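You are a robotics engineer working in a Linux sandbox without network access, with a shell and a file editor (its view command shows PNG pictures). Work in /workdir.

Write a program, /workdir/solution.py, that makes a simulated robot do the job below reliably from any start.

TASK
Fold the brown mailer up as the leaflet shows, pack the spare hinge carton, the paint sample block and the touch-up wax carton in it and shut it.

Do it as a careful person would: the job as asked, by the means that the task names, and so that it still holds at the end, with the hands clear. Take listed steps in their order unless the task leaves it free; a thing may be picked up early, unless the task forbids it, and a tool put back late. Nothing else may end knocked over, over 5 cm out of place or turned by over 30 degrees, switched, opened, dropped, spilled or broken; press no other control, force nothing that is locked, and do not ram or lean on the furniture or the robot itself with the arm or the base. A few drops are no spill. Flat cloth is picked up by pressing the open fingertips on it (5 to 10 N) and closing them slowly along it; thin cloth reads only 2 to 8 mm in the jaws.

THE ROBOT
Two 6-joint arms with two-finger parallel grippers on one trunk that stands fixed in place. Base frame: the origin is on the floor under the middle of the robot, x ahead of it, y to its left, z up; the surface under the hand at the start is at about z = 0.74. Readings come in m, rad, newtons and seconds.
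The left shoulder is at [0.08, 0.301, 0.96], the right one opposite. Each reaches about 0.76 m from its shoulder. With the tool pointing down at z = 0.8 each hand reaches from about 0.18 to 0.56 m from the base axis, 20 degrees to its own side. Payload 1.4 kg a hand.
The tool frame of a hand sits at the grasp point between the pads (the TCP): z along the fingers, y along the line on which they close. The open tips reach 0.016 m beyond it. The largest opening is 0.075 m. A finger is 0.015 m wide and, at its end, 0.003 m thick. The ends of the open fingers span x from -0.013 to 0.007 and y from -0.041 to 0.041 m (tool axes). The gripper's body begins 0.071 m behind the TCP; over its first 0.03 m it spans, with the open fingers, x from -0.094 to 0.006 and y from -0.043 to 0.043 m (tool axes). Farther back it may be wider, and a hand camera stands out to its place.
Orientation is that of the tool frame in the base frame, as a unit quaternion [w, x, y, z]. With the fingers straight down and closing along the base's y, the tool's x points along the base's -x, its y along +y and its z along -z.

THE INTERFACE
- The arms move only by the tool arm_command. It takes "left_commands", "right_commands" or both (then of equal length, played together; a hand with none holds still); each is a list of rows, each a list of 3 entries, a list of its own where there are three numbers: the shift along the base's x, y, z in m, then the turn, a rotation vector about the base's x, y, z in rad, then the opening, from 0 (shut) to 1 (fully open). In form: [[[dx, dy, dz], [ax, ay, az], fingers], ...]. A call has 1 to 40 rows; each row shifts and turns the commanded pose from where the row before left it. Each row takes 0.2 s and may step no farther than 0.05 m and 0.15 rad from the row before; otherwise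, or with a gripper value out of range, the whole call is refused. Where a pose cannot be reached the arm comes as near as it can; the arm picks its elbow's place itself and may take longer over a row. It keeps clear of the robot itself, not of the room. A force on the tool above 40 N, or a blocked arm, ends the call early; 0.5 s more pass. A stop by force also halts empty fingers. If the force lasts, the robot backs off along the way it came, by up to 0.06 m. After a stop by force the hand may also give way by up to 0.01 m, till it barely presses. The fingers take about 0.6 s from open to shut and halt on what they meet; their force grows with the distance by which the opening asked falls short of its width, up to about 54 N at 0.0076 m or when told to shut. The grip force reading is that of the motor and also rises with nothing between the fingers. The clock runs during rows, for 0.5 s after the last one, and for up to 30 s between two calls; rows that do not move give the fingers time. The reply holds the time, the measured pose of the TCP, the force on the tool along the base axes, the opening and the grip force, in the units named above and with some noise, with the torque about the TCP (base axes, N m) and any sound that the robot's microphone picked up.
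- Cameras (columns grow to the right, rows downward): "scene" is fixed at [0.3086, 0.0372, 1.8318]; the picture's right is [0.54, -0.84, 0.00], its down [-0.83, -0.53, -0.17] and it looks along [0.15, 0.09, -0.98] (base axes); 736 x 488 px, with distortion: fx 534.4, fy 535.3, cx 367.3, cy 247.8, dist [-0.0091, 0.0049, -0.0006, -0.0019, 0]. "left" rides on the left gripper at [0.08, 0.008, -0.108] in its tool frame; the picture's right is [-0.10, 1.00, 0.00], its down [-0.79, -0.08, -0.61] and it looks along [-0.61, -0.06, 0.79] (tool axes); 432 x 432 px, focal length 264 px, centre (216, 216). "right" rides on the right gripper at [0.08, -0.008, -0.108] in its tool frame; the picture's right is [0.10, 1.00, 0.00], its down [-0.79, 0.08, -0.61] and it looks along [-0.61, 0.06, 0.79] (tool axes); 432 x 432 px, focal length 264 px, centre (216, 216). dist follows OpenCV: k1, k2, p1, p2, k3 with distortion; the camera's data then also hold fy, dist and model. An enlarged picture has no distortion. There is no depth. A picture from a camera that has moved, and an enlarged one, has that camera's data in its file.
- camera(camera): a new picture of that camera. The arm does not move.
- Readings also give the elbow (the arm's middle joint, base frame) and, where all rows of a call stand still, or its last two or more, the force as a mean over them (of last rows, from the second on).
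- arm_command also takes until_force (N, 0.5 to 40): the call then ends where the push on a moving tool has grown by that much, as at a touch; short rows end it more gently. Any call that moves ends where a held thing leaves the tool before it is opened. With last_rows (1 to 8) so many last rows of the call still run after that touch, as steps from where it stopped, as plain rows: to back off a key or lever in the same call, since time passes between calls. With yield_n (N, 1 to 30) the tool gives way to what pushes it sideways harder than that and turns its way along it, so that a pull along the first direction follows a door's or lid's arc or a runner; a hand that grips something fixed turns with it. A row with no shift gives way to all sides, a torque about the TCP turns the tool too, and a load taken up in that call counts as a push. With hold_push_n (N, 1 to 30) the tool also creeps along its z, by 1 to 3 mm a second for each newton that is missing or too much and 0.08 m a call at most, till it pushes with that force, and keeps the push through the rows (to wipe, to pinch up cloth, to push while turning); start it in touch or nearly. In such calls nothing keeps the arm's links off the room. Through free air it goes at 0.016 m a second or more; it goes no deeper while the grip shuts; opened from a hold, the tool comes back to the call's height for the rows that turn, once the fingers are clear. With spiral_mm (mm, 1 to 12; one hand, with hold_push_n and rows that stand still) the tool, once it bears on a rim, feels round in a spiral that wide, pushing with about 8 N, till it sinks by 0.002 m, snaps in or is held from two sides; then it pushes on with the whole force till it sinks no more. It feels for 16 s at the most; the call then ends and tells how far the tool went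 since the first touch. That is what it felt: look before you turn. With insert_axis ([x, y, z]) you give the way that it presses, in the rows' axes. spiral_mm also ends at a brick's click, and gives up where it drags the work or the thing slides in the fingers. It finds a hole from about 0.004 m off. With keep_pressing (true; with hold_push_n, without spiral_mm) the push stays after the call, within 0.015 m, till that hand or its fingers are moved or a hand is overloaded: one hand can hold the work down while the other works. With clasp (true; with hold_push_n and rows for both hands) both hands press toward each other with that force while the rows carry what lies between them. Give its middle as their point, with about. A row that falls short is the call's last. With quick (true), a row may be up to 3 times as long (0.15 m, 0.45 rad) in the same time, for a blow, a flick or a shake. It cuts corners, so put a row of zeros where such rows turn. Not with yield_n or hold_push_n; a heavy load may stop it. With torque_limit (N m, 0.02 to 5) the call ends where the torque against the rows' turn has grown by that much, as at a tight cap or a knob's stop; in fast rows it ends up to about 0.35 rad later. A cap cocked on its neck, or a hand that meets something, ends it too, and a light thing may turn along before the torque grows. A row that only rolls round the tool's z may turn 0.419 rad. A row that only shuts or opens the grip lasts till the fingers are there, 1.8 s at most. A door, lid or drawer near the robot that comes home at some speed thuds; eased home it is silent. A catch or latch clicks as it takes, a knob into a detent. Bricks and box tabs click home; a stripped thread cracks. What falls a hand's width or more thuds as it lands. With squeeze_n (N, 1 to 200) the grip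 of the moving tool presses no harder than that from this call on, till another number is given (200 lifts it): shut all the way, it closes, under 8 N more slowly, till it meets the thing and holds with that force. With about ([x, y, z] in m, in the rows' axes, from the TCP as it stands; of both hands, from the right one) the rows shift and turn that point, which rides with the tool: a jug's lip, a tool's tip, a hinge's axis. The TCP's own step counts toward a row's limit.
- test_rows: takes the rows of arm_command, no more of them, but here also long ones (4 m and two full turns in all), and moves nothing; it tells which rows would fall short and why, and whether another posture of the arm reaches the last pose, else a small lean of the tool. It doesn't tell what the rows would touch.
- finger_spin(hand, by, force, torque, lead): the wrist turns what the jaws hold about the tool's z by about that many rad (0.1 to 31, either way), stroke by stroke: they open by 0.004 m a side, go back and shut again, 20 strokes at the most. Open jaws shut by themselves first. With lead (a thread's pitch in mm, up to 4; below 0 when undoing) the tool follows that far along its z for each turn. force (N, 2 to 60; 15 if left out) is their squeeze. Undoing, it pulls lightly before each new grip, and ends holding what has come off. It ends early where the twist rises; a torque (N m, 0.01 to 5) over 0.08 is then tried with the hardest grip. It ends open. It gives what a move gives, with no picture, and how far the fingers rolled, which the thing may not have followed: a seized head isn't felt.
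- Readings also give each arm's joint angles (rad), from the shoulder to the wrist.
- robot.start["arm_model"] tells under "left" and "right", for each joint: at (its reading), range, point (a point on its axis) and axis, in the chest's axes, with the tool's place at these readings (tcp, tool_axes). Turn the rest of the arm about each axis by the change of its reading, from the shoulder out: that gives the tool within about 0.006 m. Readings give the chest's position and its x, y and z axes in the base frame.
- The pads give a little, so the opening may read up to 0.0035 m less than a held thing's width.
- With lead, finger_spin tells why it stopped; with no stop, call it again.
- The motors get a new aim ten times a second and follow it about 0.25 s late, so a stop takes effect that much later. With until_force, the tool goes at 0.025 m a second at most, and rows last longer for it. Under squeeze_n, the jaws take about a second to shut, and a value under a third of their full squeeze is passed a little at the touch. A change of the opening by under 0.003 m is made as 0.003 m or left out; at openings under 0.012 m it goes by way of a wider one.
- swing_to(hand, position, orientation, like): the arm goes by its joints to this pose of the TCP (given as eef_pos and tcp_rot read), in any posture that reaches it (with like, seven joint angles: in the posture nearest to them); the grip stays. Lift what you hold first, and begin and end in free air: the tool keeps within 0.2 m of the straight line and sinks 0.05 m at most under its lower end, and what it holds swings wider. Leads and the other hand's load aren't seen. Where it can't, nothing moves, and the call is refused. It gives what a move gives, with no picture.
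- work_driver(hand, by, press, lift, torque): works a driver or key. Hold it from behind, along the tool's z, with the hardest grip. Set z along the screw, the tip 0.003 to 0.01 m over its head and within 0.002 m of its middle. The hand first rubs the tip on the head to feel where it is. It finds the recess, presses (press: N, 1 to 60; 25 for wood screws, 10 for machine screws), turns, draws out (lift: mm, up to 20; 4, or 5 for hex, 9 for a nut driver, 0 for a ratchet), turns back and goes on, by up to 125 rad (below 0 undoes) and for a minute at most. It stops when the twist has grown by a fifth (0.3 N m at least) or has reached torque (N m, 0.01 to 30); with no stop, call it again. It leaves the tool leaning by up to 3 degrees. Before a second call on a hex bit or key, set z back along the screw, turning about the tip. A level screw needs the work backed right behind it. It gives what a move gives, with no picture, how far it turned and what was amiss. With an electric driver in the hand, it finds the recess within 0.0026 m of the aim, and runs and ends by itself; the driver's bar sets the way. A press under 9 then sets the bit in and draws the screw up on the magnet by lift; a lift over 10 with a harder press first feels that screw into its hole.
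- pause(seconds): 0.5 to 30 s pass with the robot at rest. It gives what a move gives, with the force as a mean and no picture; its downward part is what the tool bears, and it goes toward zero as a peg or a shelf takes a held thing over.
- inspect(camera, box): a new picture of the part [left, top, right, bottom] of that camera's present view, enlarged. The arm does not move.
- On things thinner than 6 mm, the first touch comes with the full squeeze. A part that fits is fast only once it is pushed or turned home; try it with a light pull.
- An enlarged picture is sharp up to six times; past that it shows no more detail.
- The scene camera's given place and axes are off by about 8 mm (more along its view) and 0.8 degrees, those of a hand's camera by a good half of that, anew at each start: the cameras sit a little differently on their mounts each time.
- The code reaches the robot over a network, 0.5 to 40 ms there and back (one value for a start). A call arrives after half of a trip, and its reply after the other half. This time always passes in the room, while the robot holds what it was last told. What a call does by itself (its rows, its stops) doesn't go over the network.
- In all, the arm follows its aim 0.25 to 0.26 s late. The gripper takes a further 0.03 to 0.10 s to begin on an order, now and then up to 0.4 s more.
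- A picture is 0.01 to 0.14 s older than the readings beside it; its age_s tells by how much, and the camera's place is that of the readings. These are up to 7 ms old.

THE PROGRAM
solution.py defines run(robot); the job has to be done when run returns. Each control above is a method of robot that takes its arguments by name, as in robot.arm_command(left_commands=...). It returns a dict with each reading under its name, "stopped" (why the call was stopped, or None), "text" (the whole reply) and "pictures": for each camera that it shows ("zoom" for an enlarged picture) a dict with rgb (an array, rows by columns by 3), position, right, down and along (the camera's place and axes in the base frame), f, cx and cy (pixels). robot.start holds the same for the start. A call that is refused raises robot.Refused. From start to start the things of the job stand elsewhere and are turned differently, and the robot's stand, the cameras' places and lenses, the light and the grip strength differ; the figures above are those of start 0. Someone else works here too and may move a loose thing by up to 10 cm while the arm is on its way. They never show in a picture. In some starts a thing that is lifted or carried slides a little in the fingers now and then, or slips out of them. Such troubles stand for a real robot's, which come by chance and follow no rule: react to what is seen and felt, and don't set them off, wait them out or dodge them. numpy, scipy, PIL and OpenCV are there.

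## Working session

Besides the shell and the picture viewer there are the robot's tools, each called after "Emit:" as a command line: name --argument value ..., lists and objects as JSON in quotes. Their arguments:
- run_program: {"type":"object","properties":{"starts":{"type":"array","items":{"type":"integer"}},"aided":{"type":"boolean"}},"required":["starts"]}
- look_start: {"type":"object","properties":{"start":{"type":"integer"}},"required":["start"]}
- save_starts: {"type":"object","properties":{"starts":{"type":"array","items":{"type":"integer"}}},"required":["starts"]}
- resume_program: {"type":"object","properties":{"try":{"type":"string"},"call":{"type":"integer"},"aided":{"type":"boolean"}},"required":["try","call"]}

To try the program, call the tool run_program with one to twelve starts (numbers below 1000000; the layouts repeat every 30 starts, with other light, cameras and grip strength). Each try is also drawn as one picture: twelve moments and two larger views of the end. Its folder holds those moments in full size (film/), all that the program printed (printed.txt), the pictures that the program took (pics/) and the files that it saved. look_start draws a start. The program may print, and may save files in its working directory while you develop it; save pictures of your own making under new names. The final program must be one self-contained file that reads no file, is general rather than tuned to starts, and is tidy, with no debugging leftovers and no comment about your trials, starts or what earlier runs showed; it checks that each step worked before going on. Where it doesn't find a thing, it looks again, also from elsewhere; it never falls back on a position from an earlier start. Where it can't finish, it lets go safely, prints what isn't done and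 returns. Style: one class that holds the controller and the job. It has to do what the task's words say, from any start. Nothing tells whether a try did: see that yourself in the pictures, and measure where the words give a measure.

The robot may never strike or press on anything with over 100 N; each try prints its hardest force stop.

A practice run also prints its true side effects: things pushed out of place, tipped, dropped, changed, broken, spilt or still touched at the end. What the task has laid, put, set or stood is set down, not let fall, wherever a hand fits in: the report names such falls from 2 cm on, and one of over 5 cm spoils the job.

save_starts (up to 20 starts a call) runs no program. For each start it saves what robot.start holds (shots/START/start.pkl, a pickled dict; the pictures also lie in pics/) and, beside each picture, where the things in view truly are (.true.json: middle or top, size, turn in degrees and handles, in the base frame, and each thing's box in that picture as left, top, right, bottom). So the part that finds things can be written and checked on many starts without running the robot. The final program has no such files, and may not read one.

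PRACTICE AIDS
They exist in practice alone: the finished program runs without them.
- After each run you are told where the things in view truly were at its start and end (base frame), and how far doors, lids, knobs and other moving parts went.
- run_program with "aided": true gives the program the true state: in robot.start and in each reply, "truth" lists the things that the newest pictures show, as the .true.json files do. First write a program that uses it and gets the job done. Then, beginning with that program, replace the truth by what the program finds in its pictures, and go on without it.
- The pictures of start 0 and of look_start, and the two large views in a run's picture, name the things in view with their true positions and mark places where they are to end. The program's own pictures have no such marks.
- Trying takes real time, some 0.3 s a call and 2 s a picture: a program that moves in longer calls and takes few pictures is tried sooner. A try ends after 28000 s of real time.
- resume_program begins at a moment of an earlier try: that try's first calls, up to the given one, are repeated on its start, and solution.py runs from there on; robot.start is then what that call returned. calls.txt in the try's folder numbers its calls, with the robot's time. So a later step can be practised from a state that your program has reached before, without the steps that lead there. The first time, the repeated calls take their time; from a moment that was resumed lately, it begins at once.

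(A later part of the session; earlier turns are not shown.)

Emit:
run_program --starts '[17,4,2,6,13,26]' --aided true

```text
start 17: the program ran to its end; ended at 475 s after 248 calls; force stops 0; side effects: spares is still touched; picture: runs/118_start17/film.png
truly, at the start (base frame, m): brown mailer middle [0.549, -0.004, 0.741], turned 72.0 degrees; spare hinge carton middle [0.451, 0.402, 0.75], turned -102.0 degrees; brown mailer inside top [0.545, -0.003, 0.743], turned 72.0 degrees; paint sample block middle [0.58, 0.297, 0.748], turned -12.0 degrees; touch-up wax carton middle [0.481, -0.341, 0.749], turned 101.0 degrees; brown mailer left inner wall middle [0.486, -0.202, 0.741], turned to 0.0 degrees (shut 90.0, open 0.0); brown mailer left wall top middle [0.496, -0.168, 0.741], turned to 0.0 degrees (shut 90.0, open 0.0); brown mailer left outer wall middle [0.508, -0.134, 0.741], turned to 0.0 degrees (shut 90.0, open 0.0)
truly, at the end (base frame, m): brown mailer middle [0.427, -0.05, 0.741], turned 1.0 degrees; spare hinge carton middle [0.559, 0.455, 0.75], turned -163.0 degrees; brown mailer inside top [0.427, -0.046, 0.743], turned 1.0 degrees; paint sample block middle [0.378, 0.482, 0.748], turned 28.0 degrees; touch-up wax carton middle [0.485, -0.439, 0.749], turned 163.0 degrees; brown mailer front wall middle [0.429, -0.143, 0.742], turned to 0.0 degrees (shut 90.0, open 0.0); brown mailer left outer wall middle [0.291, -0.052, 0.741], turned to -0.1 degrees (shut 90.0, open 0.0); brown mailer back wall middle [0.425, 0.045, 0.741], turned to 0.0 degrees (shut 90.0, open 0.0); brown mailer left front ear middle [0.301, -0.145, 0.742], turned to 0.0 degrees (shut 90.0, open 0.0); brown mailer left wall top middle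 [0.255, -0.053, 0.741], turned to -0.1 degrees (shut 90.0, open 0.0); brown mailer left back ear middle [0.297, 0.04, 0.742], turned to 0.0 degrees (shut 90.0, open 0.0); brown mailer right outer wall middle [0.563, -0.047, 0.742], turned to 0.0 degrees (shut 90.0, open 0.0); brown mailer left inner wall middle [0.22, -0.054, 0.741], turned to 0.0 degrees (shut 90.0, open 0.0); brown mailer right front ear middle [0.556, -0.14, 0.742], turned to 0.0 degrees (shut 90.0, open 0.0); brown mailer right back ear middle [0.552, 0.046, 0.742], turned to 0.0 degrees (shut 90.0, open 0.0); brown mailer lid middle [0.423, 0.137, 0.742], turned to 0.0 degrees (shut 90.0, open 0.0)
truly, parts that move: brown mailer left inner wall turns from 90 (shut) to 0 (open) degrees: 0 at the start, 0 to 0 on the way, 0 at the end; brown mailer left wall top turns from 90 (shut) to 0 (open) degrees: 0 at the start, -0.1 to 0 on the way, -0.1 at the end; brown mailer left outer wall turns from 90 (shut) to 0 (open) degrees: 0 at the start, -0.1 to 0 on the way, -0.1 at the end; brown mailer back wall turns from 90 (shut) to 0 (open) degrees: -0 at the start, -0 to -0 on the way, 0 at the end; brown mailer right back ear turns from 90 (shut) to 0 (open) degrees: 0 at the start, 0 to 0 on the way, 0 at the end; brown mailer right outer wall turns from 90 (shut) to 0 (open) degrees: 0 at the start, 0 to 0 on the way, 0 at the end; brown mailer front wall turns from 90 (shut) to 0 (open) degrees: 0 at the start, 0 to 0 on the way, 0 at the end; brown mailer lid turns from 90 (shut) to 0 (open) degrees: -0 at the start, -0 to 0.1 on the way, 0 at the end
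 @427,-50/1
FAILED RuntimeError('the right hand cannot reach [ 0.4  -0.26  0.89]')

start 4: the program ran to its end; ended at 784 s after 421 calls; force stops 0; side effects: spares is still touched; spares right side is still touched; spares right inner is still touched; picture: runs/118_start4/film.png
truly, at the start (base frame, m): brown mailer middle [0.491, 0.058, 0.741], turned -170.0 degrees; spare hinge carton middle [0.385, 0.325, 0.75], turned -156.0 degrees; brown mailer inside top [0.492, 0.054, 0.743], turned -170.0 degrees; paint sample block middle [0.643, 0.283, 0.748], turned 97.0 degrees; touch-up wax carton middle [0.383, -0.293, 0.749], turned -115.0 degrees; brown mailer right inner wall middle [0.287, 0.024, 0.741], turned to -0.0 degrees (shut 90.0, open 0.0); brown mailer right wall top middle [0.321, 0.03, 0.741], turned to -0.0 degrees (shut 90.0, open 0.0); brown mailer right back ear middle [0.381, -0.054, 0.741], turned to 0.0 degrees (shut 90.0, open 0.0); brown mailer right outer wall middle [0.357, 0.036, 0.741], turned to -0.0 degrees (shut 90.0, open 0.0); brown mailer right lid wing middle [0.407, -0.146, 0.741], turned to 0.0 degrees (shut 90.0, open 0.0); brown mailer right front ear middle [0.35, 0.129, 0.741], turned to -0.0 degrees (shut 90.0, open 0.0); brown mailer back wall middle [0.507, -0.034, 0.741], turned to -0.0 degrees (shut 90.0, open 0.0); brown mailer front wall middle [0.475, 0.151, 0.741], turned to 0.0 degrees (shut 90.0, open 0.0); brown mailer lid middle [0.522, -0.126, 0.741], turned to -0.0 degrees (shut 90.0, open 0.0); brown mailer tuck flap middle [0.537, -0.213, 0.741], turned to -0.0 degrees (shut 90.0, open 0.0); brown mailer left back ear middle [0.632, -0.012, 0.741], turned to 0.0 degrees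 (shut 90.0, open 0.0)
truly, at the end (base frame, m): brown mailer middle [0.414, 0.01, 0.741], turned -90.0 degrees; spare hinge carton middle [0.458, 0.45, 0.75], turned -159.0 degrees; brown mailer inside top [0.418, 0.01, 0.743], turned -90.0 degrees; paint sample block middle [0.58, 0.45, 0.748], turned 17.0 degrees; touch-up wax carton middle [0.375, -0.448, 0.749], turned 153.0 degrees; brown mailer right wall top middle [0.413, -0.091, 0.81], turned to 20.8 degrees (shut 90.0, open 0.0); brown mailer right inner wall middle [0.414, -0.063, 0.795], turned to 100.8 degrees (shut 90.0, open 0.0); brown mailer right outer wall middle [0.413, -0.093, 0.774], turned to 91.5 degrees (shut 90.0, open 0.0); brown mailer right front ear middle [0.375, -0.083, 0.775], turned to 106.0 degrees (shut 90.0, open 0.0); brown mailer front wall middle [0.349, 0.01, 0.774], turned to 84.5 degrees (shut 90.0, open 0.0); brown mailer right back ear middle [0.459, -0.088, 0.78], turned to 94.1 degrees (shut 90.0, open 0.0); brown mailer left front ear middle [0.377, 0.109, 0.775], turned to 91.9 degrees (shut 90.0, open 0.0); brown mailer back wall middle [0.486, 0.009, 0.772], turned to 71.1 degrees (shut 90.0, open 0.0); brown mailer left back ear middle [0.46, 0.109, 0.78], turned to 90.0 degrees (shut 90.0, open 0.0); brown mailer left outer wall middle [0.414, 0.146, 0.742], turned to 0.1 degrees (shut 90.0, open 0.0); brown mailer right lid wing middle [0.514, -0.107, 0.861], turned to 0.0 degrees (shut 90.0, open 0.0)
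truly, parts that move: brown mailer right inner wall turns from 90 (shut) to 0 (open) degrees: -0 at the start, -0 to 100.8 on the way, 100.8 at the end; brown mailer right wall top turns from 90 (shut) to 0 (open) degrees: -0 at the start, -0 to 54.3 on the way, 20.8 at the end; brown mailer right back ear turns from 90 (shut) to 0 (open) degrees: 0 at the start, -17.1 to 152.5 on the way, 94.1 at the end; brown mailer right outer wall turns from 90 (shut) to 0 (open) degrees: -0 at the start, -0 to 91.8 on the way, 91.5 at the end; brown mailer right lid wing turns from 90 (shut) to 0 (open) degrees: 0 at the start, 0 to 0 on the way, 0 at the end; brown mailer right front ear turns from 90 (shut) to 0 (open) degrees: -0 at the start, -73.3 to 172 on the way, 106 at the end; brown mailer back wall turns from 90 (shut) to 0 (open) degrees: -0 at the start, -0 to 143.8 on the way, 71.1 at the end; brown mailer front wall turns from 90 (shut) to 0 (open) degrees: 0 at the start, 0 to 161 on the way, 84.5 at the end
FW=96 BW=84 L=1 TF=-1 FE-=-40 BE-=-5 FE+=-40 BE+=-5 @446,-71/-3
FW=78? BW=70? L=1? TF=-1? FE-=92 BE-=90? FE+=93 BE+=90 @413,0/-90
FAILED RuntimeError('row 2 (row 2: the arm would meet the other arm; short by 0.036 m and 0.105 rad)')

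start 2: the program ran to its end; ended at 348 s after 187 calls; force stops 1, the hardest at 40 N; side effects: spares is still touched; picture: runs/118_start2/film.png
truly, at the start (base frame, m): brown mailer middle [0.397, 0.041, 0.741], turned -126.0 degrees; spare hinge carton middle [0.518, 0.366, 0.75], turned -70.0 degrees; brown mailer inside top [0.4, 0.038, 0.743], turned -126.0 degrees; paint sample block middle [0.325, 0.368, 0.748], turned 69.0 degrees; touch-up wax carton middle [0.354, -0.421, 0.749], turned 112.0 degrees; brown mailer right wall top middle [0.295, -0.098, 0.741], turned to 0.0 degrees (shut 90.0, open 0.0); brown mailer right outer wall middle [0.317, -0.069, 0.741], turned to 0.0 degrees (shut 90.0, open 0.0); brown mailer right front ear middle [0.247, -0.007, 0.741], turned to -0.0 degrees (shut 90.0, open 0.0); brown mailer right inner wall middle [0.274, -0.126, 0.741], turned to 0.0 degrees (shut 90.0, open 0.0); brown mailer right back ear middle [0.396, -0.117, 0.741], turned to 0.0 degrees (shut 90.0, open 0.0); brown mailer front wall middle [0.321, 0.096, 0.741], turned to 0.0 degrees (shut 90.0, open 0.0); brown mailer left front ear middle [0.398, 0.198, 0.741], turned to -0.0 degrees (shut 90.0, open 0.0); brown mailer back wall middle [0.473, -0.015, 0.741], turned to -0.0 degrees (shut 90.0, open 0.0); brown mailer right lid wing middle [0.479, -0.164, 0.741], turned to 0.0 degrees (shut 90.0, open 0.0); brown mailer left outer wall middle [0.477, 0.15, 0.741], turned to 0.0 degrees (shut 90.0, open 0.0); brown mailer left wall top middle [0.499, 0.179, 0.741], turned to 0.0 degrees (shut 90.0, open 0.0)
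truly, at the end (base frame, m): brown mailer middle [0.43, -0.057, 0.741], turned 0.0 degrees; spare hinge carton middle [0.566, 0.492, 0.75], turned 21.0 degrees; brown mailer inside top [0.43, -0.053, 0.743], turned 0.0 degrees; paint sample block middle [0.357, 0.487, 0.748], turned 32.0 degrees; brown mailer tuck flap middle [0.428, 0.216, 0.769], turned to 0.8 degrees (shut 90.0, open 0.0); brown mailer front wall middle [0.431, -0.151, 0.742], turned to 0.0 degrees (shut 90.0, open 0.0); brown mailer back wall middle [0.429, 0.037, 0.741], turned to -0.0 degrees (shut 90.0, open 0.0); brown mailer left outer wall middle [0.294, -0.058, 0.742], turned to 0.0 degrees (shut 90.0, open 0.0); brown mailer lid middle [0.429, 0.129, 0.752], turned to 10.6 degrees (shut 90.0, open 0.0); brown mailer left front ear middle [0.304, -0.151, 0.742], turned to 0.0 degrees (shut 90.0, open 0.0); brown mailer right outer wall middle [0.566, -0.056, 0.742], turned to 0.0 degrees (shut 90.0, open 0.0); brown mailer right front ear middle [0.558, -0.148, 0.742], turned to 0.0 degrees (shut 90.0, open 0.0); brown mailer left wall top middle [0.258, -0.058, 0.742], turned to 0.0 degrees (shut 90.0, open 0.0); brown mailer left back ear middle [0.302, 0.035, 0.742], turned to 0.0 degrees (shut 90.0, open 0.0); brown mailer right lid wing middle [0.545, 0.13, 0.753], turned to 0.0 degrees (shut 90.0, open 0.0); brown mailer right back ear middle [0.557, 0.037, 0.742], turned to 0.1 degrees (shut 90.0, open 0.0)
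truly, parts that move: brown mailer right wall top turns from 90 (shut) to 0 (open) degrees: 0 at the start, 0 to 0 on the way, -0 at the end; brown mailer right outer wall turns from 90 (shut) to 0 (open) degrees: 0 at the start, 0 to 0 on the way, 0 at the end; brown mailer right front ear turns from 90 (shut) to 0 (open) degrees: -0 at the start, -0 to -0 on the way, 0 at the end; brown mailer right inner wall turns from 90 (shut) to 0 (open) degrees: 0 at the start, 0 to 0 on the way, 0 at the end; brown mailer right back ear turns from 90 (shut) to 0 (open) degrees: 0 at the start, 0 to 0.1 on the way, 0.1 at the end; brown mailer front wall turns from 90 (shut) to 0 (open) degrees: 0 at the start, 0 to 0 on the way, 0 at the end; brown mailer left front ear turns from 90 (shut) to 0 (open) degrees: -0 at the start, -0 to -0 on the way, 0 at the end; brown mailer back wall turns from 90 (shut) to 0 (open) degrees: -0 at the start, -0 to 4.2 on the way, -0 at the end
FAILED RuntimeError('stopped in row 11 (left hand): the force on the tool passed its limit at 40 N (the readings are from after the stop); the commanded pose is now the measured one')

start 6: the program ran to its end; ended at 571 s after 306 calls; force stops 0; side effects: spares is still touched; spares left back ear is still touched; picture: runs/118_start6/film.png
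truly, at the start (base frame, m): brown mailer middle [0.362, 0.178, 0.741], turned -152.0 degrees; spare hinge carton middle [0.443, 0.49, 0.75], turned -149.0 degrees; brown mailer inside top [0.364, 0.175, 0.743], turned -152.0 degrees; paint sample block middle [0.328, 0.389, 0.748], turned -4.0 degrees; touch-up wax carton middle [0.524, -0.229, 0.749], turned 92.0 degrees; brown mailer right back ear middle [0.292, 0.037, 0.741], turned to 0.0 degrees (shut 90.0, open 0.0); brown mailer right lid wing middle [0.346, -0.041, 0.741], turned to 0.0 degrees (shut 90.0, open 0.0); brown mailer right wall top middle [0.209, 0.099, 0.741], turned to -0.0 degrees (shut 90.0, open 0.0); brown mailer right outer wall middle [0.241, 0.115, 0.741], turned to -0.0 degrees (shut 90.0, open 0.0); brown mailer right inner wall middle [0.178, 0.082, 0.741], turned to -0.0 degrees (shut 90.0, open 0.0); brown mailer back wall middle [0.405, 0.095, 0.741], turned to -0.0 degrees (shut 90.0, open 0.0); brown mailer lid middle [0.448, 0.013, 0.741], turned to -0.0 degrees (shut 90.0, open 0.0); brown mailer front wall middle [0.318, 0.261, 0.741], turned to 0.0 degrees (shut 90.0, open 0.0); brown mailer right front ear middle [0.206, 0.201, 0.741], turned to -0.0 degrees (shut 90.0, open 0.0); brown mailer left front ear middle [0.432, 0.32, 0.741], turned to -0.0 degrees (shut 90.0, open 0.0); brown mailer tuck flap middle [0.489, -0.065, 0.741], turned to -0.0 degrees (shut 90.0, open 0.0)
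truly, at the end (base frame, m): brown mailer middle [0.418, -0.006, 0.741], turned -91.0 degrees; spare hinge carton middle [0.443, 0.49, 0.75], turned -149.0 degrees; brown mailer inside top [0.422, -0.006, 0.743], turned -91.0 degrees; paint sample block middle [0.328, 0.474, 0.748], turned 59.0 degrees; touch-up wax carton middle [0.527, -0.453, 0.749], turned -19.0 degrees; brown mailer left back ear middle [0.481, 0.068, 0.775], turned to 156.8 degrees (shut 90.0, open 0.0); brown mailer front wall middle [0.352, -0.006, 0.773], turned to 81.1 degrees (shut 90.0, open 0.0); brown mailer back wall middle [0.491, -0.007, 0.772], turned to 69.5 degrees (shut 90.0, open 0.0); brown mailer right front ear middle [0.378, -0.105, 0.777], turned to 91.9 degrees (shut 90.0, open 0.0); brown mailer left outer wall middle [0.42, 0.13, 0.741], turned to -0.0 degrees (shut 90.0, open 0.0); brown mailer right back ear middle [0.464, -0.107, 0.78], turned to 90.3 degrees (shut 90.0, open 0.0); brown mailer right outer wall middle [0.417, -0.142, 0.741], turned to 0.0 degrees (shut 90.0, open 0.0); brown mailer left lid wing middle [0.521, 0.109, 0.86], turned to 0.0 degrees (shut 90.0, open 0.0); brown mailer lid middle [0.52, -0.007, 0.86], turned to 3.6 degrees (shut 90.0, open 0.0); brown mailer left wall top middle [0.42, 0.165, 0.742], turned to 0.0 degrees (shut 90.0, open 0.0); brown mailer left front ear middle [0.337, 0.117, 0.77], turned to -35.2 degrees (shut 90.0, open 0.0)
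truly, parts that move: brown mailer right back ear turns from 90 (shut) to 0 (open) degrees: 0 at the start, -16.4 to 152.8 on the way, 90.3 at the end; brown mailer right lid wing turns from 90 (shut) to 0 (open) degrees: 0 at the start, 0 to 0 on the way, 0 at the end; brown mailer right wall top turns from 90 (shut) to 0 (open) degrees: -0 at the start, -0 to 0.1 on the way, 0 at the end; brown mailer right outer wall turns from 90 (shut) to 0 (open) degrees: -0 at the start, -0 to 0.1 on the way, 0 at the end; brown mailer right inner wall turns from 90 (shut) to 0 (open) degrees: -0 at the start, -0 to -0 on the way, -0 at the end; brown mailer back wall turns from 90 (shut) to 0 (open) degrees: -0 at the start, -0 to 143.5 on the way, 69.5 at the end; brown mailer lid turns from 90 (shut) to 0 (open) degrees: -0 at the start, -5.7 to 35.2 on the way, 3.6 at the end; brown mailer front wall turns from 90 (shut) to 0 (open) degrees: 0 at the start, 0 to 160.1 on the way, 81.1 at the end
FW=95 BW=84 L=4 TF=-1 FE-=-35 BE-=-4 FE+=-35 BE+=-4 @451,-70/-3
FAILED RuntimeError('the left hand is blocked')

start 13: the program ran to its end; ended at 651 s after 356 calls; force stops 0; side effects: spares is still touched; spares right side is still touched; spares right inner is still touched; picture: runs/118_start13/film.png
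truly, at the start (base frame, m): brown mailer middle [0.437, -0.04, 0.741], turned 119.0 degrees; spare hinge carton middle [0.34, 0.247, 0.75], turned -110.0 degrees; brown mailer inside top [0.433, -0.042, 0.743], turned 119.0 degrees; paint sample block middle [0.387, 0.448, 0.748], turned 128.0 degrees; touch-up wax carton middle [0.45, -0.312, 0.749], turned 73.0 degrees; brown mailer back wall middle [0.355, -0.086, 0.741], turned to -0.0 degrees (shut 90.0, open 0.0); brown mailer right inner wall middle [0.336, 0.141, 0.741], turned to 0.0 degrees (shut 90.0, open 0.0); brown mailer lid middle [0.274, -0.131, 0.741], turned to -0.0 degrees (shut 90.0, open 0.0); brown mailer right wall top middle [0.353, 0.11, 0.741], turned to 0.0 degrees (shut 90.0, open 0.0); brown mailer right outer wall middle [0.37, 0.079, 0.741], turned to 0.0 degrees (shut 90.0, open 0.0); brown mailer right lid wing middle [0.217, -0.03, 0.741], turned to 0.0 degrees (shut 90.0, open 0.0); brown mailer right front ear middle [0.455, 0.116, 0.741], turned to -0.0 degrees (shut 90.0, open 0.0); brown mailer right back ear middle [0.294, 0.026, 0.741], turned to 0.0 degrees (shut 90.0, open 0.0); brown mailer left lid wing middle [0.331, -0.233, 0.741], turned to 0.0 degrees (shut 90.0, open 0.0); brown mailer tuck flap middle [0.197, -0.175, 0.741], turned to -0.0 degrees (shut 90.0, open 0.0); brown mailer left back ear middle [0.418, -0.197, 0.741], turned to 0.0 degrees (shut 90.0, open 0.0)
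truly, at the end (base frame, m): brown mailer middle [0.41, 0.0, 0.741], turned -91.0 degrees; spare hinge carton middle [0.539, 0.435, 0.75], turned -163.0 degrees; brown mailer inside top [0.414, 0.0, 0.743], turned -91.0 degrees; paint sample block middle [0.387, 0.448, 0.748], turned 128.0 degrees; touch-up wax carton middle [0.449, -0.461, 0.749], turned -22.0 degrees; brown mailer right wall top middle [0.409, -0.1, 0.81], turned to 19.8 degrees (shut 90.0, open 0.0); brown mailer right inner wall middle [0.41, -0.072, 0.795], turned to 102.7 degrees (shut 90.0, open 0.0); brown mailer right front ear middle [0.371, -0.093, 0.775], turned to 104.1 degrees (shut 90.0, open 0.0); brown mailer right outer wall middle [0.409, -0.102, 0.774], turned to 91.5 degrees (shut 90.0, open 0.0); brown mailer front wall middle [0.346, 0.001, 0.774], turned to 84.0 degrees (shut 90.0, open 0.0); brown mailer right back ear middle [0.455, -0.098, 0.78], turned to 94.0 degrees (shut 90.0, open 0.0); brown mailer left front ear middle [0.374, 0.1, 0.775], turned to 91.7 degrees (shut 90.0, open 0.0); brown mailer back wall middle [0.482, -0.001, 0.772], turned to 71.5 degrees (shut 90.0, open 0.0); brown mailer left back ear middle [0.457, 0.098, 0.78], turned to 92.5 degrees (shut 90.0, open 0.0); brown mailer left outer wall middle [0.412, 0.136, 0.742], turned to 0.1 degrees (shut 90.0, open 0.0); brown mailer right lid wing middle [0.507, -0.117, 0.862], turned to 0.0 degrees (shut 90.0, open 0.0)
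truly, parts that move: brown mailer back wall turns from 90 (shut) to 0 (open) degrees: -0 at the start, -0 to 143.5 on the way, 71.5 at the end; brown mailer right inner wall turns from 90 (shut) to 0 (open) degrees: 0 at the start, 0 to 102.7 on the way, 102.7 at the end; brown mailer lid turns from 90 (shut) to 0 (open) degrees: -0 at the start, -5.7 to 37.5 on the way, 3.7 at the end; brown mailer right wall top turns from 90 (shut) to 0 (open) degrees: 0 at the start, 0 to 53.5 on the way, 19.8 at the end; brown mailer right outer wall turns from 90 (shut) to 0 (open) degrees: 0 at the start, 0 to 92.1 on the way, 91.5 at the end; brown mailer right lid wing turns from 90 (shut) to 0 (open) degrees: 0 at the start, 0 to 0 on the way, 0 at the end; brown mailer right front ear turns from 90 (shut) to 0 (open) degrees: -0 at the start, -73.8 to 172 on the way, 104.1 at the end; brown mailer right back ear turns from 90 (shut) to 0 (open) degrees: 0 at the start, -16.6 to 152.8 on the way, 94 at the end
FW=96 BW=84 L=4 FE-=-40 BE-=-5 FE+=-40 BE+=-5 @432,-83/-1
FW=78? BW=71? L=4? FE-=92 BE-=93? FE+=91 BE+=91 @408,-8/-91
FAILED RuntimeError('row 2 (row 2: the arm would meet the other arm; short by 0.019 m and 0.052 rad)')

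start 26: the program ran to its end; ended at 403 s after 212 calls; force stops 1, the hardest at 40 N; side effects: spares is still touched; picture: runs/118_start26/film.png
truly, at the start (base frame, m): brown mailer middle [0.423, 0.04, 0.741], turned 160.0 degrees; spare hinge carton middle [0.319, 0.393, 0.75], turned 172.0 degrees; brown mailer inside top [0.422, 0.036, 0.743], turned 160.0 degrees; paint sample block middle [0.379, 0.258, 0.748], turned 124.0 degrees; touch-up wax carton middle [0.325, -0.328, 0.749], turned 47.0 degrees; brown mailer right back ear middle [0.272, -0.005, 0.741], turned to 0.0 degrees (shut 90.0, open 0.0); brown mailer right lid wing middle [0.25, -0.097, 0.741], turned to 0.0 degrees (shut 90.0, open 0.0); brown mailer right front ear middle [0.334, 0.17, 0.741], turned to -0.0 degrees (shut 90.0, open 0.0); brown mailer right outer wall middle [0.295, 0.085, 0.741], turned to 0.0 degrees (shut 90.0, open 0.0); brown mailer right wall top middle [0.261, 0.098, 0.741], turned to 0.0 degrees (shut 90.0, open 0.0); brown mailer back wall middle [0.391, -0.049, 0.741], turned to -0.0 degrees (shut 90.0, open 0.0); brown mailer right inner wall middle [0.228, 0.109, 0.741], turned to 0.0 degrees (shut 90.0, open 0.0); brown mailer lid middle [0.36, -0.136, 0.741], turned to -0.0 degrees (shut 90.0, open 0.0); brown mailer front wall middle [0.455, 0.128, 0.741], turned to 0.0 degrees (shut 90.0, open 0.0); brown mailer tuck flap middle [0.33, -0.219, 0.741], turned to -0.0 degrees (shut 90.0, open 0.0); brown mailer left lid wing middle [0.469, -0.176, 0.741], turned to 0.0 degrees (shut 90.0, open 0.0)
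truly, at the end (base frame, m): brown mailer middle [0.422, -0.08, 0.741], turned -2.0 degrees; spare hinge carton middle [0.479, 0.431, 0.75], turned -161.0 degrees; brown mailer inside top [0.422, -0.076, 0.743], turned -2.0 degrees; paint sample block middle [0.591, 0.425, 0.748], turned -166.0 degrees; touch-up wax carton middle [0.378, -0.461, 0.749], turned -26.0 degrees; brown mailer tuck flap middle [0.433, 0.193, 0.769], turned to 0.8 degrees (shut 90.0, open 0.0); brown mailer front wall middle [0.418, -0.174, 0.742], turned to 0.0 degrees (shut 90.0, open 0.0); brown mailer back wall middle [0.426, 0.014, 0.741], turned to -0.0 degrees (shut 90.0, open 0.0); brown mailer lid middle [0.429, 0.105, 0.752], turned to 10.5 degrees (shut 90.0, open 0.0); brown mailer left outer wall middle [0.286, -0.075, 0.742], turned to 0.0 degrees (shut 90.0, open 0.0); brown mailer left front ear middle [0.291, -0.167, 0.742], turned to 0.1 degrees (shut 90.0, open 0.0); brown mailer right outer wall middle [0.558, -0.085, 0.742], turned to 0.0 degrees (shut 90.0, open 0.0); brown mailer right front ear middle [0.546, -0.178, 0.742], turned to 0.0 degrees (shut 90.0, open 0.0); brown mailer right lid wing middle [0.545, 0.102, 0.753], turned to 0.1 degrees (shut 90.0, open 0.0); brown mailer left wall top middle [0.25, -0.073, 0.742], turned to 0.1 degrees (shut 90.0, open 0.0); brown mailer left back ear middle [0.298, 0.018, 0.742], turned to 0.0 degrees (shut 90.0, open 0.0)
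truly, parts that move: brown mailer right back ear turns from 90 (shut) to 0 (open) degrees: 0 at the start, 0 to 0 on the way, 0 at the end; brown mailer right lid wing turns from 90 (shut) to 0 (open) degrees: 0 at the start, 0 to 0.1 on the way, 0.1 at the end; brown mailer right front ear turns from 90 (shut) to 0 (open) degrees: -0 at the start, -0 to -0 on the way, 0 at the end; brown mailer right outer wall turns from 90 (shut) to 0 (open) degrees: 0 at the start, 0 to 0 on the way, 0 at the end; brown mailer right wall top turns from 90 (shut) to 0 (open) degrees: 0 at the start, 0 to 0.2 on the way, -0 at the end; brown mailer back wall turns from 90 (shut) to 0 (open) degrees: -0 at the start, -0 to 5 on the way, -0 at the end; brown mailer right inner wall turns from 90 (shut) to 0 (open) degrees: 0 at the start, 0 to 0 on the way, 0 at the end; brown mailer lid turns from 90 (shut) to 0 (open) degrees: -0 at the start, -0 to 37.9 on the way, 10.5 at the end
FAILED RuntimeError('stopped in row 11 (left hand): the force on the tool passed its limit at 40 N (the readings are from after the stop); the commanded pose is now the measured one')
```

```bash
cd /workdir; cat > dev/lg.py <<'EOF'
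"""lg.py RUN_START from-regex [to-regex] [skip-regex]: compact log, only changed angles"""
import sys,re
r,s=sys.argv[1].split('_'); L=open('/workdir/runs/%03d_start%s/log.txt'%(int(r),s)).read().splitlines()
a=sys.argv+['']*4; on=False; last={}
print('==',sys.argv[1])
for l in L:
    if not l.startswith('#'): continue
    if not on and re.search(a[2],l): on=True
    m=re.search(r' ((?:[A-Z]+[+-]?=-?\d+\?? )*)@(\S+)( t\d+)?$',l); ch=''
    if m:
        cur={k:v.rstrip('?') for k,v in(x.split('=') for x in m[1].split())}; cur['@']=m[2]+(m[3] or '')
        for k in last:
            if k not in cur: cur[k]='0'
        if on and re.search(a[4] or 'swing<|rest<|rest ',l): continue
        ch=' '.join((k+'='+v).replace('@=','@') for k,v in cur.items() if last.get(k,'0')!=v and(k=='@' or abs(int(v)-int(last.get(k,0)))>1 or not on))
        last={k:(v if k=='@' or not on or abs(int(v)-int(last.get(k,0)))>1 else last.get(k,'0')) for k,v in cur.items()}; l=l[:m.start()]
    if on:
        print(re.sub(r'\s+',' ',re.sub(r'<\S+','',l).replace('[ ','[').replace('F[0 0 0]','').replace(' w0',''))[:150].replace('[ ','['),ch)
        if a[3] and re.search(a[3],l): break
EOF
python3 dev/lg.py 118_17 'SNAP parked'; python3 dev/lg.py 118_2 'SNAP A'; python3 dev/lg.py 118_26 'SNAP A' | tail -5; python3 dev/lg.py 118_13 'SNAP bent'
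```

```text
== 118_17
#132 SNAP parked  
#135 slide_blank l e[4 1 -1] r e[8 1 3]  @486,-71/38
#141 LOOK [66 -9] 16.0  
#144 slide_blank l e[3 -1 -2] r e[7 2 2]  @458,-79/9
#150 LOOK [37 -17] 8.0  
#153 slide_blank l e[3 -4 2] r e[6 0 0]  @444,-73/6
#159 LOOK [24 -10] 5.0  
#162 slide_blank l e[3 -4 2] r e[6 1 1]  @436,-70/4
#168 LOOK [16 -7] 3.0  
#171 slide_blank l e[6 -2 2] r e[5 1 1]  @427,-64/2
#177 LOOK [7 -1] 1.0  
#178 SNAP A  
#180 press r e[-9 0 -4]  
#181 press r e[-4 3 6] F[0 2 -18]  
#183 pry_lid l e[-4 1 4] F[0 0 -3] w75  @427,-63/2
#184 pry_lid l e[3 -45 13] F[0 -9 0] w75  
#186 pry_lid l e[-6 -39 1] F[0 -8 -4] w75  
#187 pry_lid l e[1 0 0] w75  
#190 LOOK [0 1] 0.0  
#191 slip_under l e[3 3 -2] w45  
#192 slip_under l e[6 18 2] F[0 -1 -2]  @427,-64/2
#193 sweep l e[2 -3 4] F[0 -1 1]  
#194 sweep l e[2 -5 10] F[0 -2 2]  
#195 bend_back l e[4 -4 0]  @427,-63/2
#196 shift r e[5 2 -1]  
#199 LOOK [0 0] 0.0  
#200 SNAP bent  
#201 fold_walls l e[0 -1 0]  
#202 press l e[-5 4 -3]  
#203 press l e[-1 2 4] F[0 0 -5]  
#204 slip_under r e[-4 -3 -6]  
#205 slip_under r e[4 -13 1] F[0 1 -2]  
#206 shift l e[6 0 -1]  @427,-50/1
#207 press l e[-1 4 0]  
#208 press l e[-4 0 3] F[0 0 -22]  @427,-49/1
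#209 sweep r e[-4 22 22] F[0 6 3]  
#210 sweep r e[-10 9 -2] F[0 6 -3]  
#211 sweep r e[-17 3 -24] F[0 5 -7]  @427,-50/1
#212 fold_walls r e[-16 0 -27] F[0 3 -12]  
#213 shift l e[3 -6 4]  
#214 fold_walls l e[-3 0 -5]  
#215 sweep l e[-2 -2 1] F[0 -1 0]  
#216 sweep l e[-8 -10 -5] F[0 -7 -3]  
#217 sweep l e[-2 -12 -2] F[0 -6 -3]  
#218 sweep l e[-8 0 -20] F[0 -5 -6]  
#219 fold_walls l e[-6 4 -28] F[0 -5 -16] r e[-16 1 -26] F[0 6 -20]  
#221 fold_walls l e[-2 0 -3] r e[2 0 0]  
#224 LOOK [0 13] -1.0  
#225 SNAP walls  
#229 carry r e[-1 1 -5]  
#230 carry r e[1 -1 -2]  
#231 carry r e[6 1 1] w38  
#234 LOOK [32 -37] 55.0  
#236 carry r e[-1 1 -4]  
#237 carry r e[-1 -1 -2]  
#238 carry r e[6 2 1] w38  
#243 LOOK [32 -57] 55.0  
#244 SNAP B  
#246 track l e[-6 4 -2]  
#247 track l e[1 -2 3]  
#248 hold_base l e[4 -5 9] F[0 0 -15]  
#248 fold_ear r e[-2 0 2] w38  
#248 old_ear(h,'front'); d.stand_by(h); d.leave_base(other(h)); d.look() 
== 118_2
#173 SNAP A  
#175 press r e[-10 1 -5]  
#176 press r e[-5 6 3] F[0 2 -18]  
#178 pry_lid l e[-4 -1 3] F[0 0 -3] w74  
#179 pry_lid l e[-6 5 -2] F[0 -9 0] w75  
#181 pry_lid l e[-5 3 -3] F[0 -8 -4] w75  L=38 TF=8
#182 pry_lid l e[-1 0 -1] w75  TF=0
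#185 LOOK [0 0] 0.0 
#186 slip_under l e[2 4 -4] w44  L=11
#187 slip_under l e[0 0 0] w9  
#187 ^^^^^^^^^^^^^^^^^ 
#207 pry_lid l e[0 0 -1] w75  TF=0
#210 LOOK [0 0] 0.0 
#211 slip_under l e[5 5 -7] w48  L=10
#212 slip_under l e[0 0 0] w11  
#212 ^^^^^^^^^^^^^^^^^ 
== 118_13
#202 SNAP bent 
#203 fold_walls l e[-1 -1 1]  
#204 press l e[-4 3 1]  
#205 press l e[-1 1 2] F[0 0 -5]  @431,-78/1 t9
#206 slip_under r e[-3 -3 -6]  
#207 slip_under r e[3 -5 -1] F[0 1 -2]  
#208 shift l e[4 -1 0]  
#209 press l e[-2 0 1]  
#210 press l e[-6 -4 4] F[0 0 -22]  FW=14 BW=8 L=13 @431,-79/1
#211 sweep r e[1 7 -1] F[0 6 3]  FW=48
#212 sweep r e[-11 1 -6] F[0 6 -3]  FW=121
#213 sweep r e[-10 -3 -5] F[0 5 -7]  FW=141 FE-=-13 FE+=-13
#214 fold_walls r e[-10 -2 -4] F[0 3 -12]  FE-=-16 FE+=-16
#215 shift l e[2 -3 -2]  FW=144
#216 fold_walls l e[-9 -1 -8]  FE-=-19 FE+=-19
#217 sweep l e[1 -4 2] F[0 -1 0]  FW=146 BW=14 L=20 FE-=-23 @432,-85/-1
#218 sweep l e[-4 0 -14] F[0 -7 -3]  BW=63 L=16 FE-=-26 FE+=-26 @432,-84/-1
#219 sweep l e[10 -9 9] F[0 -6 -3]  FW=148 BW=116 @432,-85/-1
#220 sweep l e[8 -7 9] F[0 -5 -6]  BW=137 FE-=-28 BE-=-3 BE+=-3 @432,-84/-1
#221 fold_walls l e[8 -11 7] F[0 -5 -16] r e[-9 -2 -7] F[0 6 -20]  FW=150 BW=141 L=-1 FE-=-34 BE-=-10 BE+=-10
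#223 fold_walls l e[-2 1 -4] r e[2 -1 1]  FW=96 BW=84 L=4 FE-=-40 BE-=-5 FE+=-40 BE+=-5 @432,-83/-1
#226 LOOK [1 -4] -2.0 
#227 SNAP walls 
#231 carry r e[0 1 -3] w3  FW=85 @432,-84/-1
#232 carry r e[1 -1 -3] w3  @407,-32/-55
#233 carry r e[6 2 1] w38  @408,-32/-55
#236 LOOK [0 -4] 1.0 
#238 carry r e[1 1 -2] w3  BW=82 @407,-32/-55
#239 carry r e[1 -1 0] w3  FW=83 @408,-8/-91 t1
#240 carry r e[4 3 -1] w38  @408,-8/-91
#245 LOOK [-1 0] 1.1 
#246 SNAP B 
#248 track l e[-3 1 -3]  
#249 track l e[1 -2 2]  
#250 hold_base l e[2 -6 5] F[0 0 -15]  
#251 fold_ear r e[-3 1 2]  
#252 track r e[-2 3 -4]  BE+=4
#253 track r e[-3 1 -1] F[-1 -1 1]  BE+=14
#254 track r e[-8 0 -1] F[-2 0 1]  BW=85 BE+=32
#255 track r e[-6 -1 1] F[-1 1 1]  BE+=42
#256 track r e[-4 -1 -1] F[0 1 0]  BE+=52
#257 track r e[-2 0 0] F[1 2 0]  BE+=63
#258 track r e[5 1 3] F[1 2 0]  BE+=75
#259 track r e[5 0 4] F[2 2 0]  BW=82 BE+=89
#260 track r e[3 0 0] F[2 2 -1]  BW=80 BE+=104
#261 track r e[1 3 3] F[2 2 0]  BE+=121
#262 track r e[7 5 12] F[2 1 0]  BW=72 BE+=137
#263 track r e[12 5 13] F[2 0 -1]  BW=70 BE+=153
#265 fold_ear r e[6 0 2]  FE+=-35 BE+=91
#266 fold_ear r e[8 -1 5]  
#267 fold_ear r e[-7 1 -4]  
#268 track r e[5 1 -1]  FW=85 FE+=-14
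#269 track r e[7 -1 -1] F[0 -3 2]  FE+=-7
#270 track r e[9 -3 1] F[0 -3 3]  FE+=2
#271 track r e[6 -2 4] F[-1 -3 4]  FE+=9
#272 track r e[4 0 4] F[-1 -2 3]  FE+=18
#273 track r e[1 2 4] F[-1 -1 2]  FW=88 FE+=25
#274 track r e[-6 3 0] F[-1 0 2]  FW=91 FE+=32
#275 track r e[-3 2 1] F[-1 -1 2]  FE+=47
#276 track r e[-5 -1 0] F[-1 -1 1]  FW=93 FE+=55
#277 track r e[-7 -1 -2] F[-1 0 1]  FE+=70
#278 track r e[-5 0 0] F[-1 1 1]  FE+=92
#279 track r e[-2 -1 -2] F[-1 1 1]  FE+=107
#280 track r e[-4 0 1] F[-2 1 1]  FW=87 FE+=126
#281 track r e[-4 1 2] F[-2 0 0]  FE+=142
#282 track r e[-5 -1 -1] F[-2 0 0]  FW=85 FE+=157
#283 track r e[-4 -2 -2] F[-2 0 0]  FE+=170
#284 track r e[3 -3 -1] F[-2 0 0]  FW=82 FE+=172
#285 fold_ear r e[-1 0 -1]  FE+=91
#286 fold_ear r e[7 0 1]  
#287 stand_by r e[0 5 2]  
#288 shift l e[6 -2 1]  
#289 stand_by l e[3 1 1]  
#292 LOOK [0 0] 0.0 
#294 track r e[-3 -2 -3]  
#295 track r e[1 3 1]  
#296 hold_base r e[2 4 5] F[0 0 -15]  
#297 fold_ear l e[0 1 6]  
#298 track l e[-3 -1 -8]  BW=76 BE-=10
#299 track l e[-2 -2 -2] F[-1 0 1]  BW=80 BE-=20
#300 track l e[-10 -2 1] F[-2 0 1]  BW=84 BE-=41
#301 track l e[-4 1 1] F[-1 0 1]  
#302 track l e[-3 1 0] F[0 -1 1]  BE-=54
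#303 track l e[-3 1 -1] F[1 -2 0]  BE-=65
#304 track l e[4 0 2] F[2 -2 0]  BE-=77
#305 track l e[3 0 0] F[2 -2 0]  BE-=91
#306 track l e[4 0 4] F[2 -2 0]  BW=81 BE-=106
#307 track l e[2 -3 6] F[2 -2 0]  BW=79 BE-=124
#308 track l e[9 -7 13] F[3 -1 0]  BW=72 BE-=143
#309 track l e[11 -5 12] F[2 0 0]  BE-=156
#311 fold_ear l e[3 -1 -1]  FE-=-35 BE-=93
#312 fold_ear l e[7 -1 2]  
#313 fold_ear l e[1 0 -2]  FW=84 FE-=-33
#314 track l e[7 -1 2]  FW=87 FE-=-15
#315 track l e[8 0 2] F[0 2 1]  FE-=-8
#316 track l e[10 2 3] F[0 3 2]  FE-=2
#317 track l e[6 1 2] F[0 2 2]  FE-=6
#318 track l e[2 0 1] F[-1 2 2]  FE-=13
#319 track l e[-2 -1 1] F[-1 2 2]  FE-=21
#320 track l e[-7 -4 1] F[-2 1 2]  FW=90 FE-=31
#321 track l e[-6 -2 0] F[-1 1 2]  FW=92 FE-=45
#322 track l e[-3 2 0] F[-1 1 1]  FE-=60
#323 track l e[-2 1 -1] F[-1 -1 1]  FE-=79
#324 track l e[-2 2 -1] F[-1 -1 1]  FE-=94
#325 track l e[-4 2 -1] F[-2 -1 0]  FE-=112
#326 track l e[-4 -2 3] F[-2 -1 0]  FW=87 FE-=132
#327 track l e[-6 -2 1] F[-2 -1 0]  FE-=147
#328 track l e[-6 1 -1] F[-2 0 0]  FE-=159
#329 track l e[-4 3 -2] F[-2 0 0]  FE-=170
#330 track l e[3 3 -2] F[-1 0 0]  FW=76 FE-=172
#331 fold_ear l e[-4 -1 -3]  FW=78 FE-=92
#332 fold_ear l e[6 0 1]  
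#333 stand_by l e[1 -4 2]  
#334 shift r e[6 5 3]  
#335 stand_by r e[7 0 2]  
#338 LOOK [0 0] 0.0 
#339 SNAP ears 
#341 lift_side l e[1 1 -3] w2  FW=83 @404,-8/-91
#342 lift_side l e[-1 1 -3] w2  FW=69 @412,-8/-91 t15
#343 slip_under r e[2 -5 -9]  @411,-7/-91 t15
#344 slip_under r e[2 -6 -1] F[0 1 -2]  
#345 lift_side l e[-2 4 -3] F[0 0 -4] w2  FW=84 O+=5 T+=3 I+=2 @410,-4/-90
#346 lift_side l e[3 -2 -1] w37  @410,-2/-90
#348 track l e[-6 3 -3]  @410,0/-91
#349 track l e[2 -3 2]  
#350 hold_base l e[4 -8 7] F[0 0 -18]  
#351 roll_side r e[-1 6 4] F[0 2 1] w50  O+=52 T+=9 I+=8
#352 roll_side r e[-3 3 -2] F[0 2 -1] w50  O+=81 T+=7 I+=6
#353 roll_side r e[-7 7 0] F[0 1 -4] w71  FE+=93 BE+=99 O+=91 T+=54 I+=14
#354 roll_side r e[-2 13 7] F[0 2 -5] w42  FE+=112 BE+=96 T+=28 I+=88
#355 roll_side r e[-3 15 19] F[0 2 -6] w39  FE+=106 T+=20 I+=101
#356 shift l e[0 0 0]  FE+=104 BE+=94 I+=103
#356 ~~~~~~~~~~~~^^^^^^^^^^ 
```

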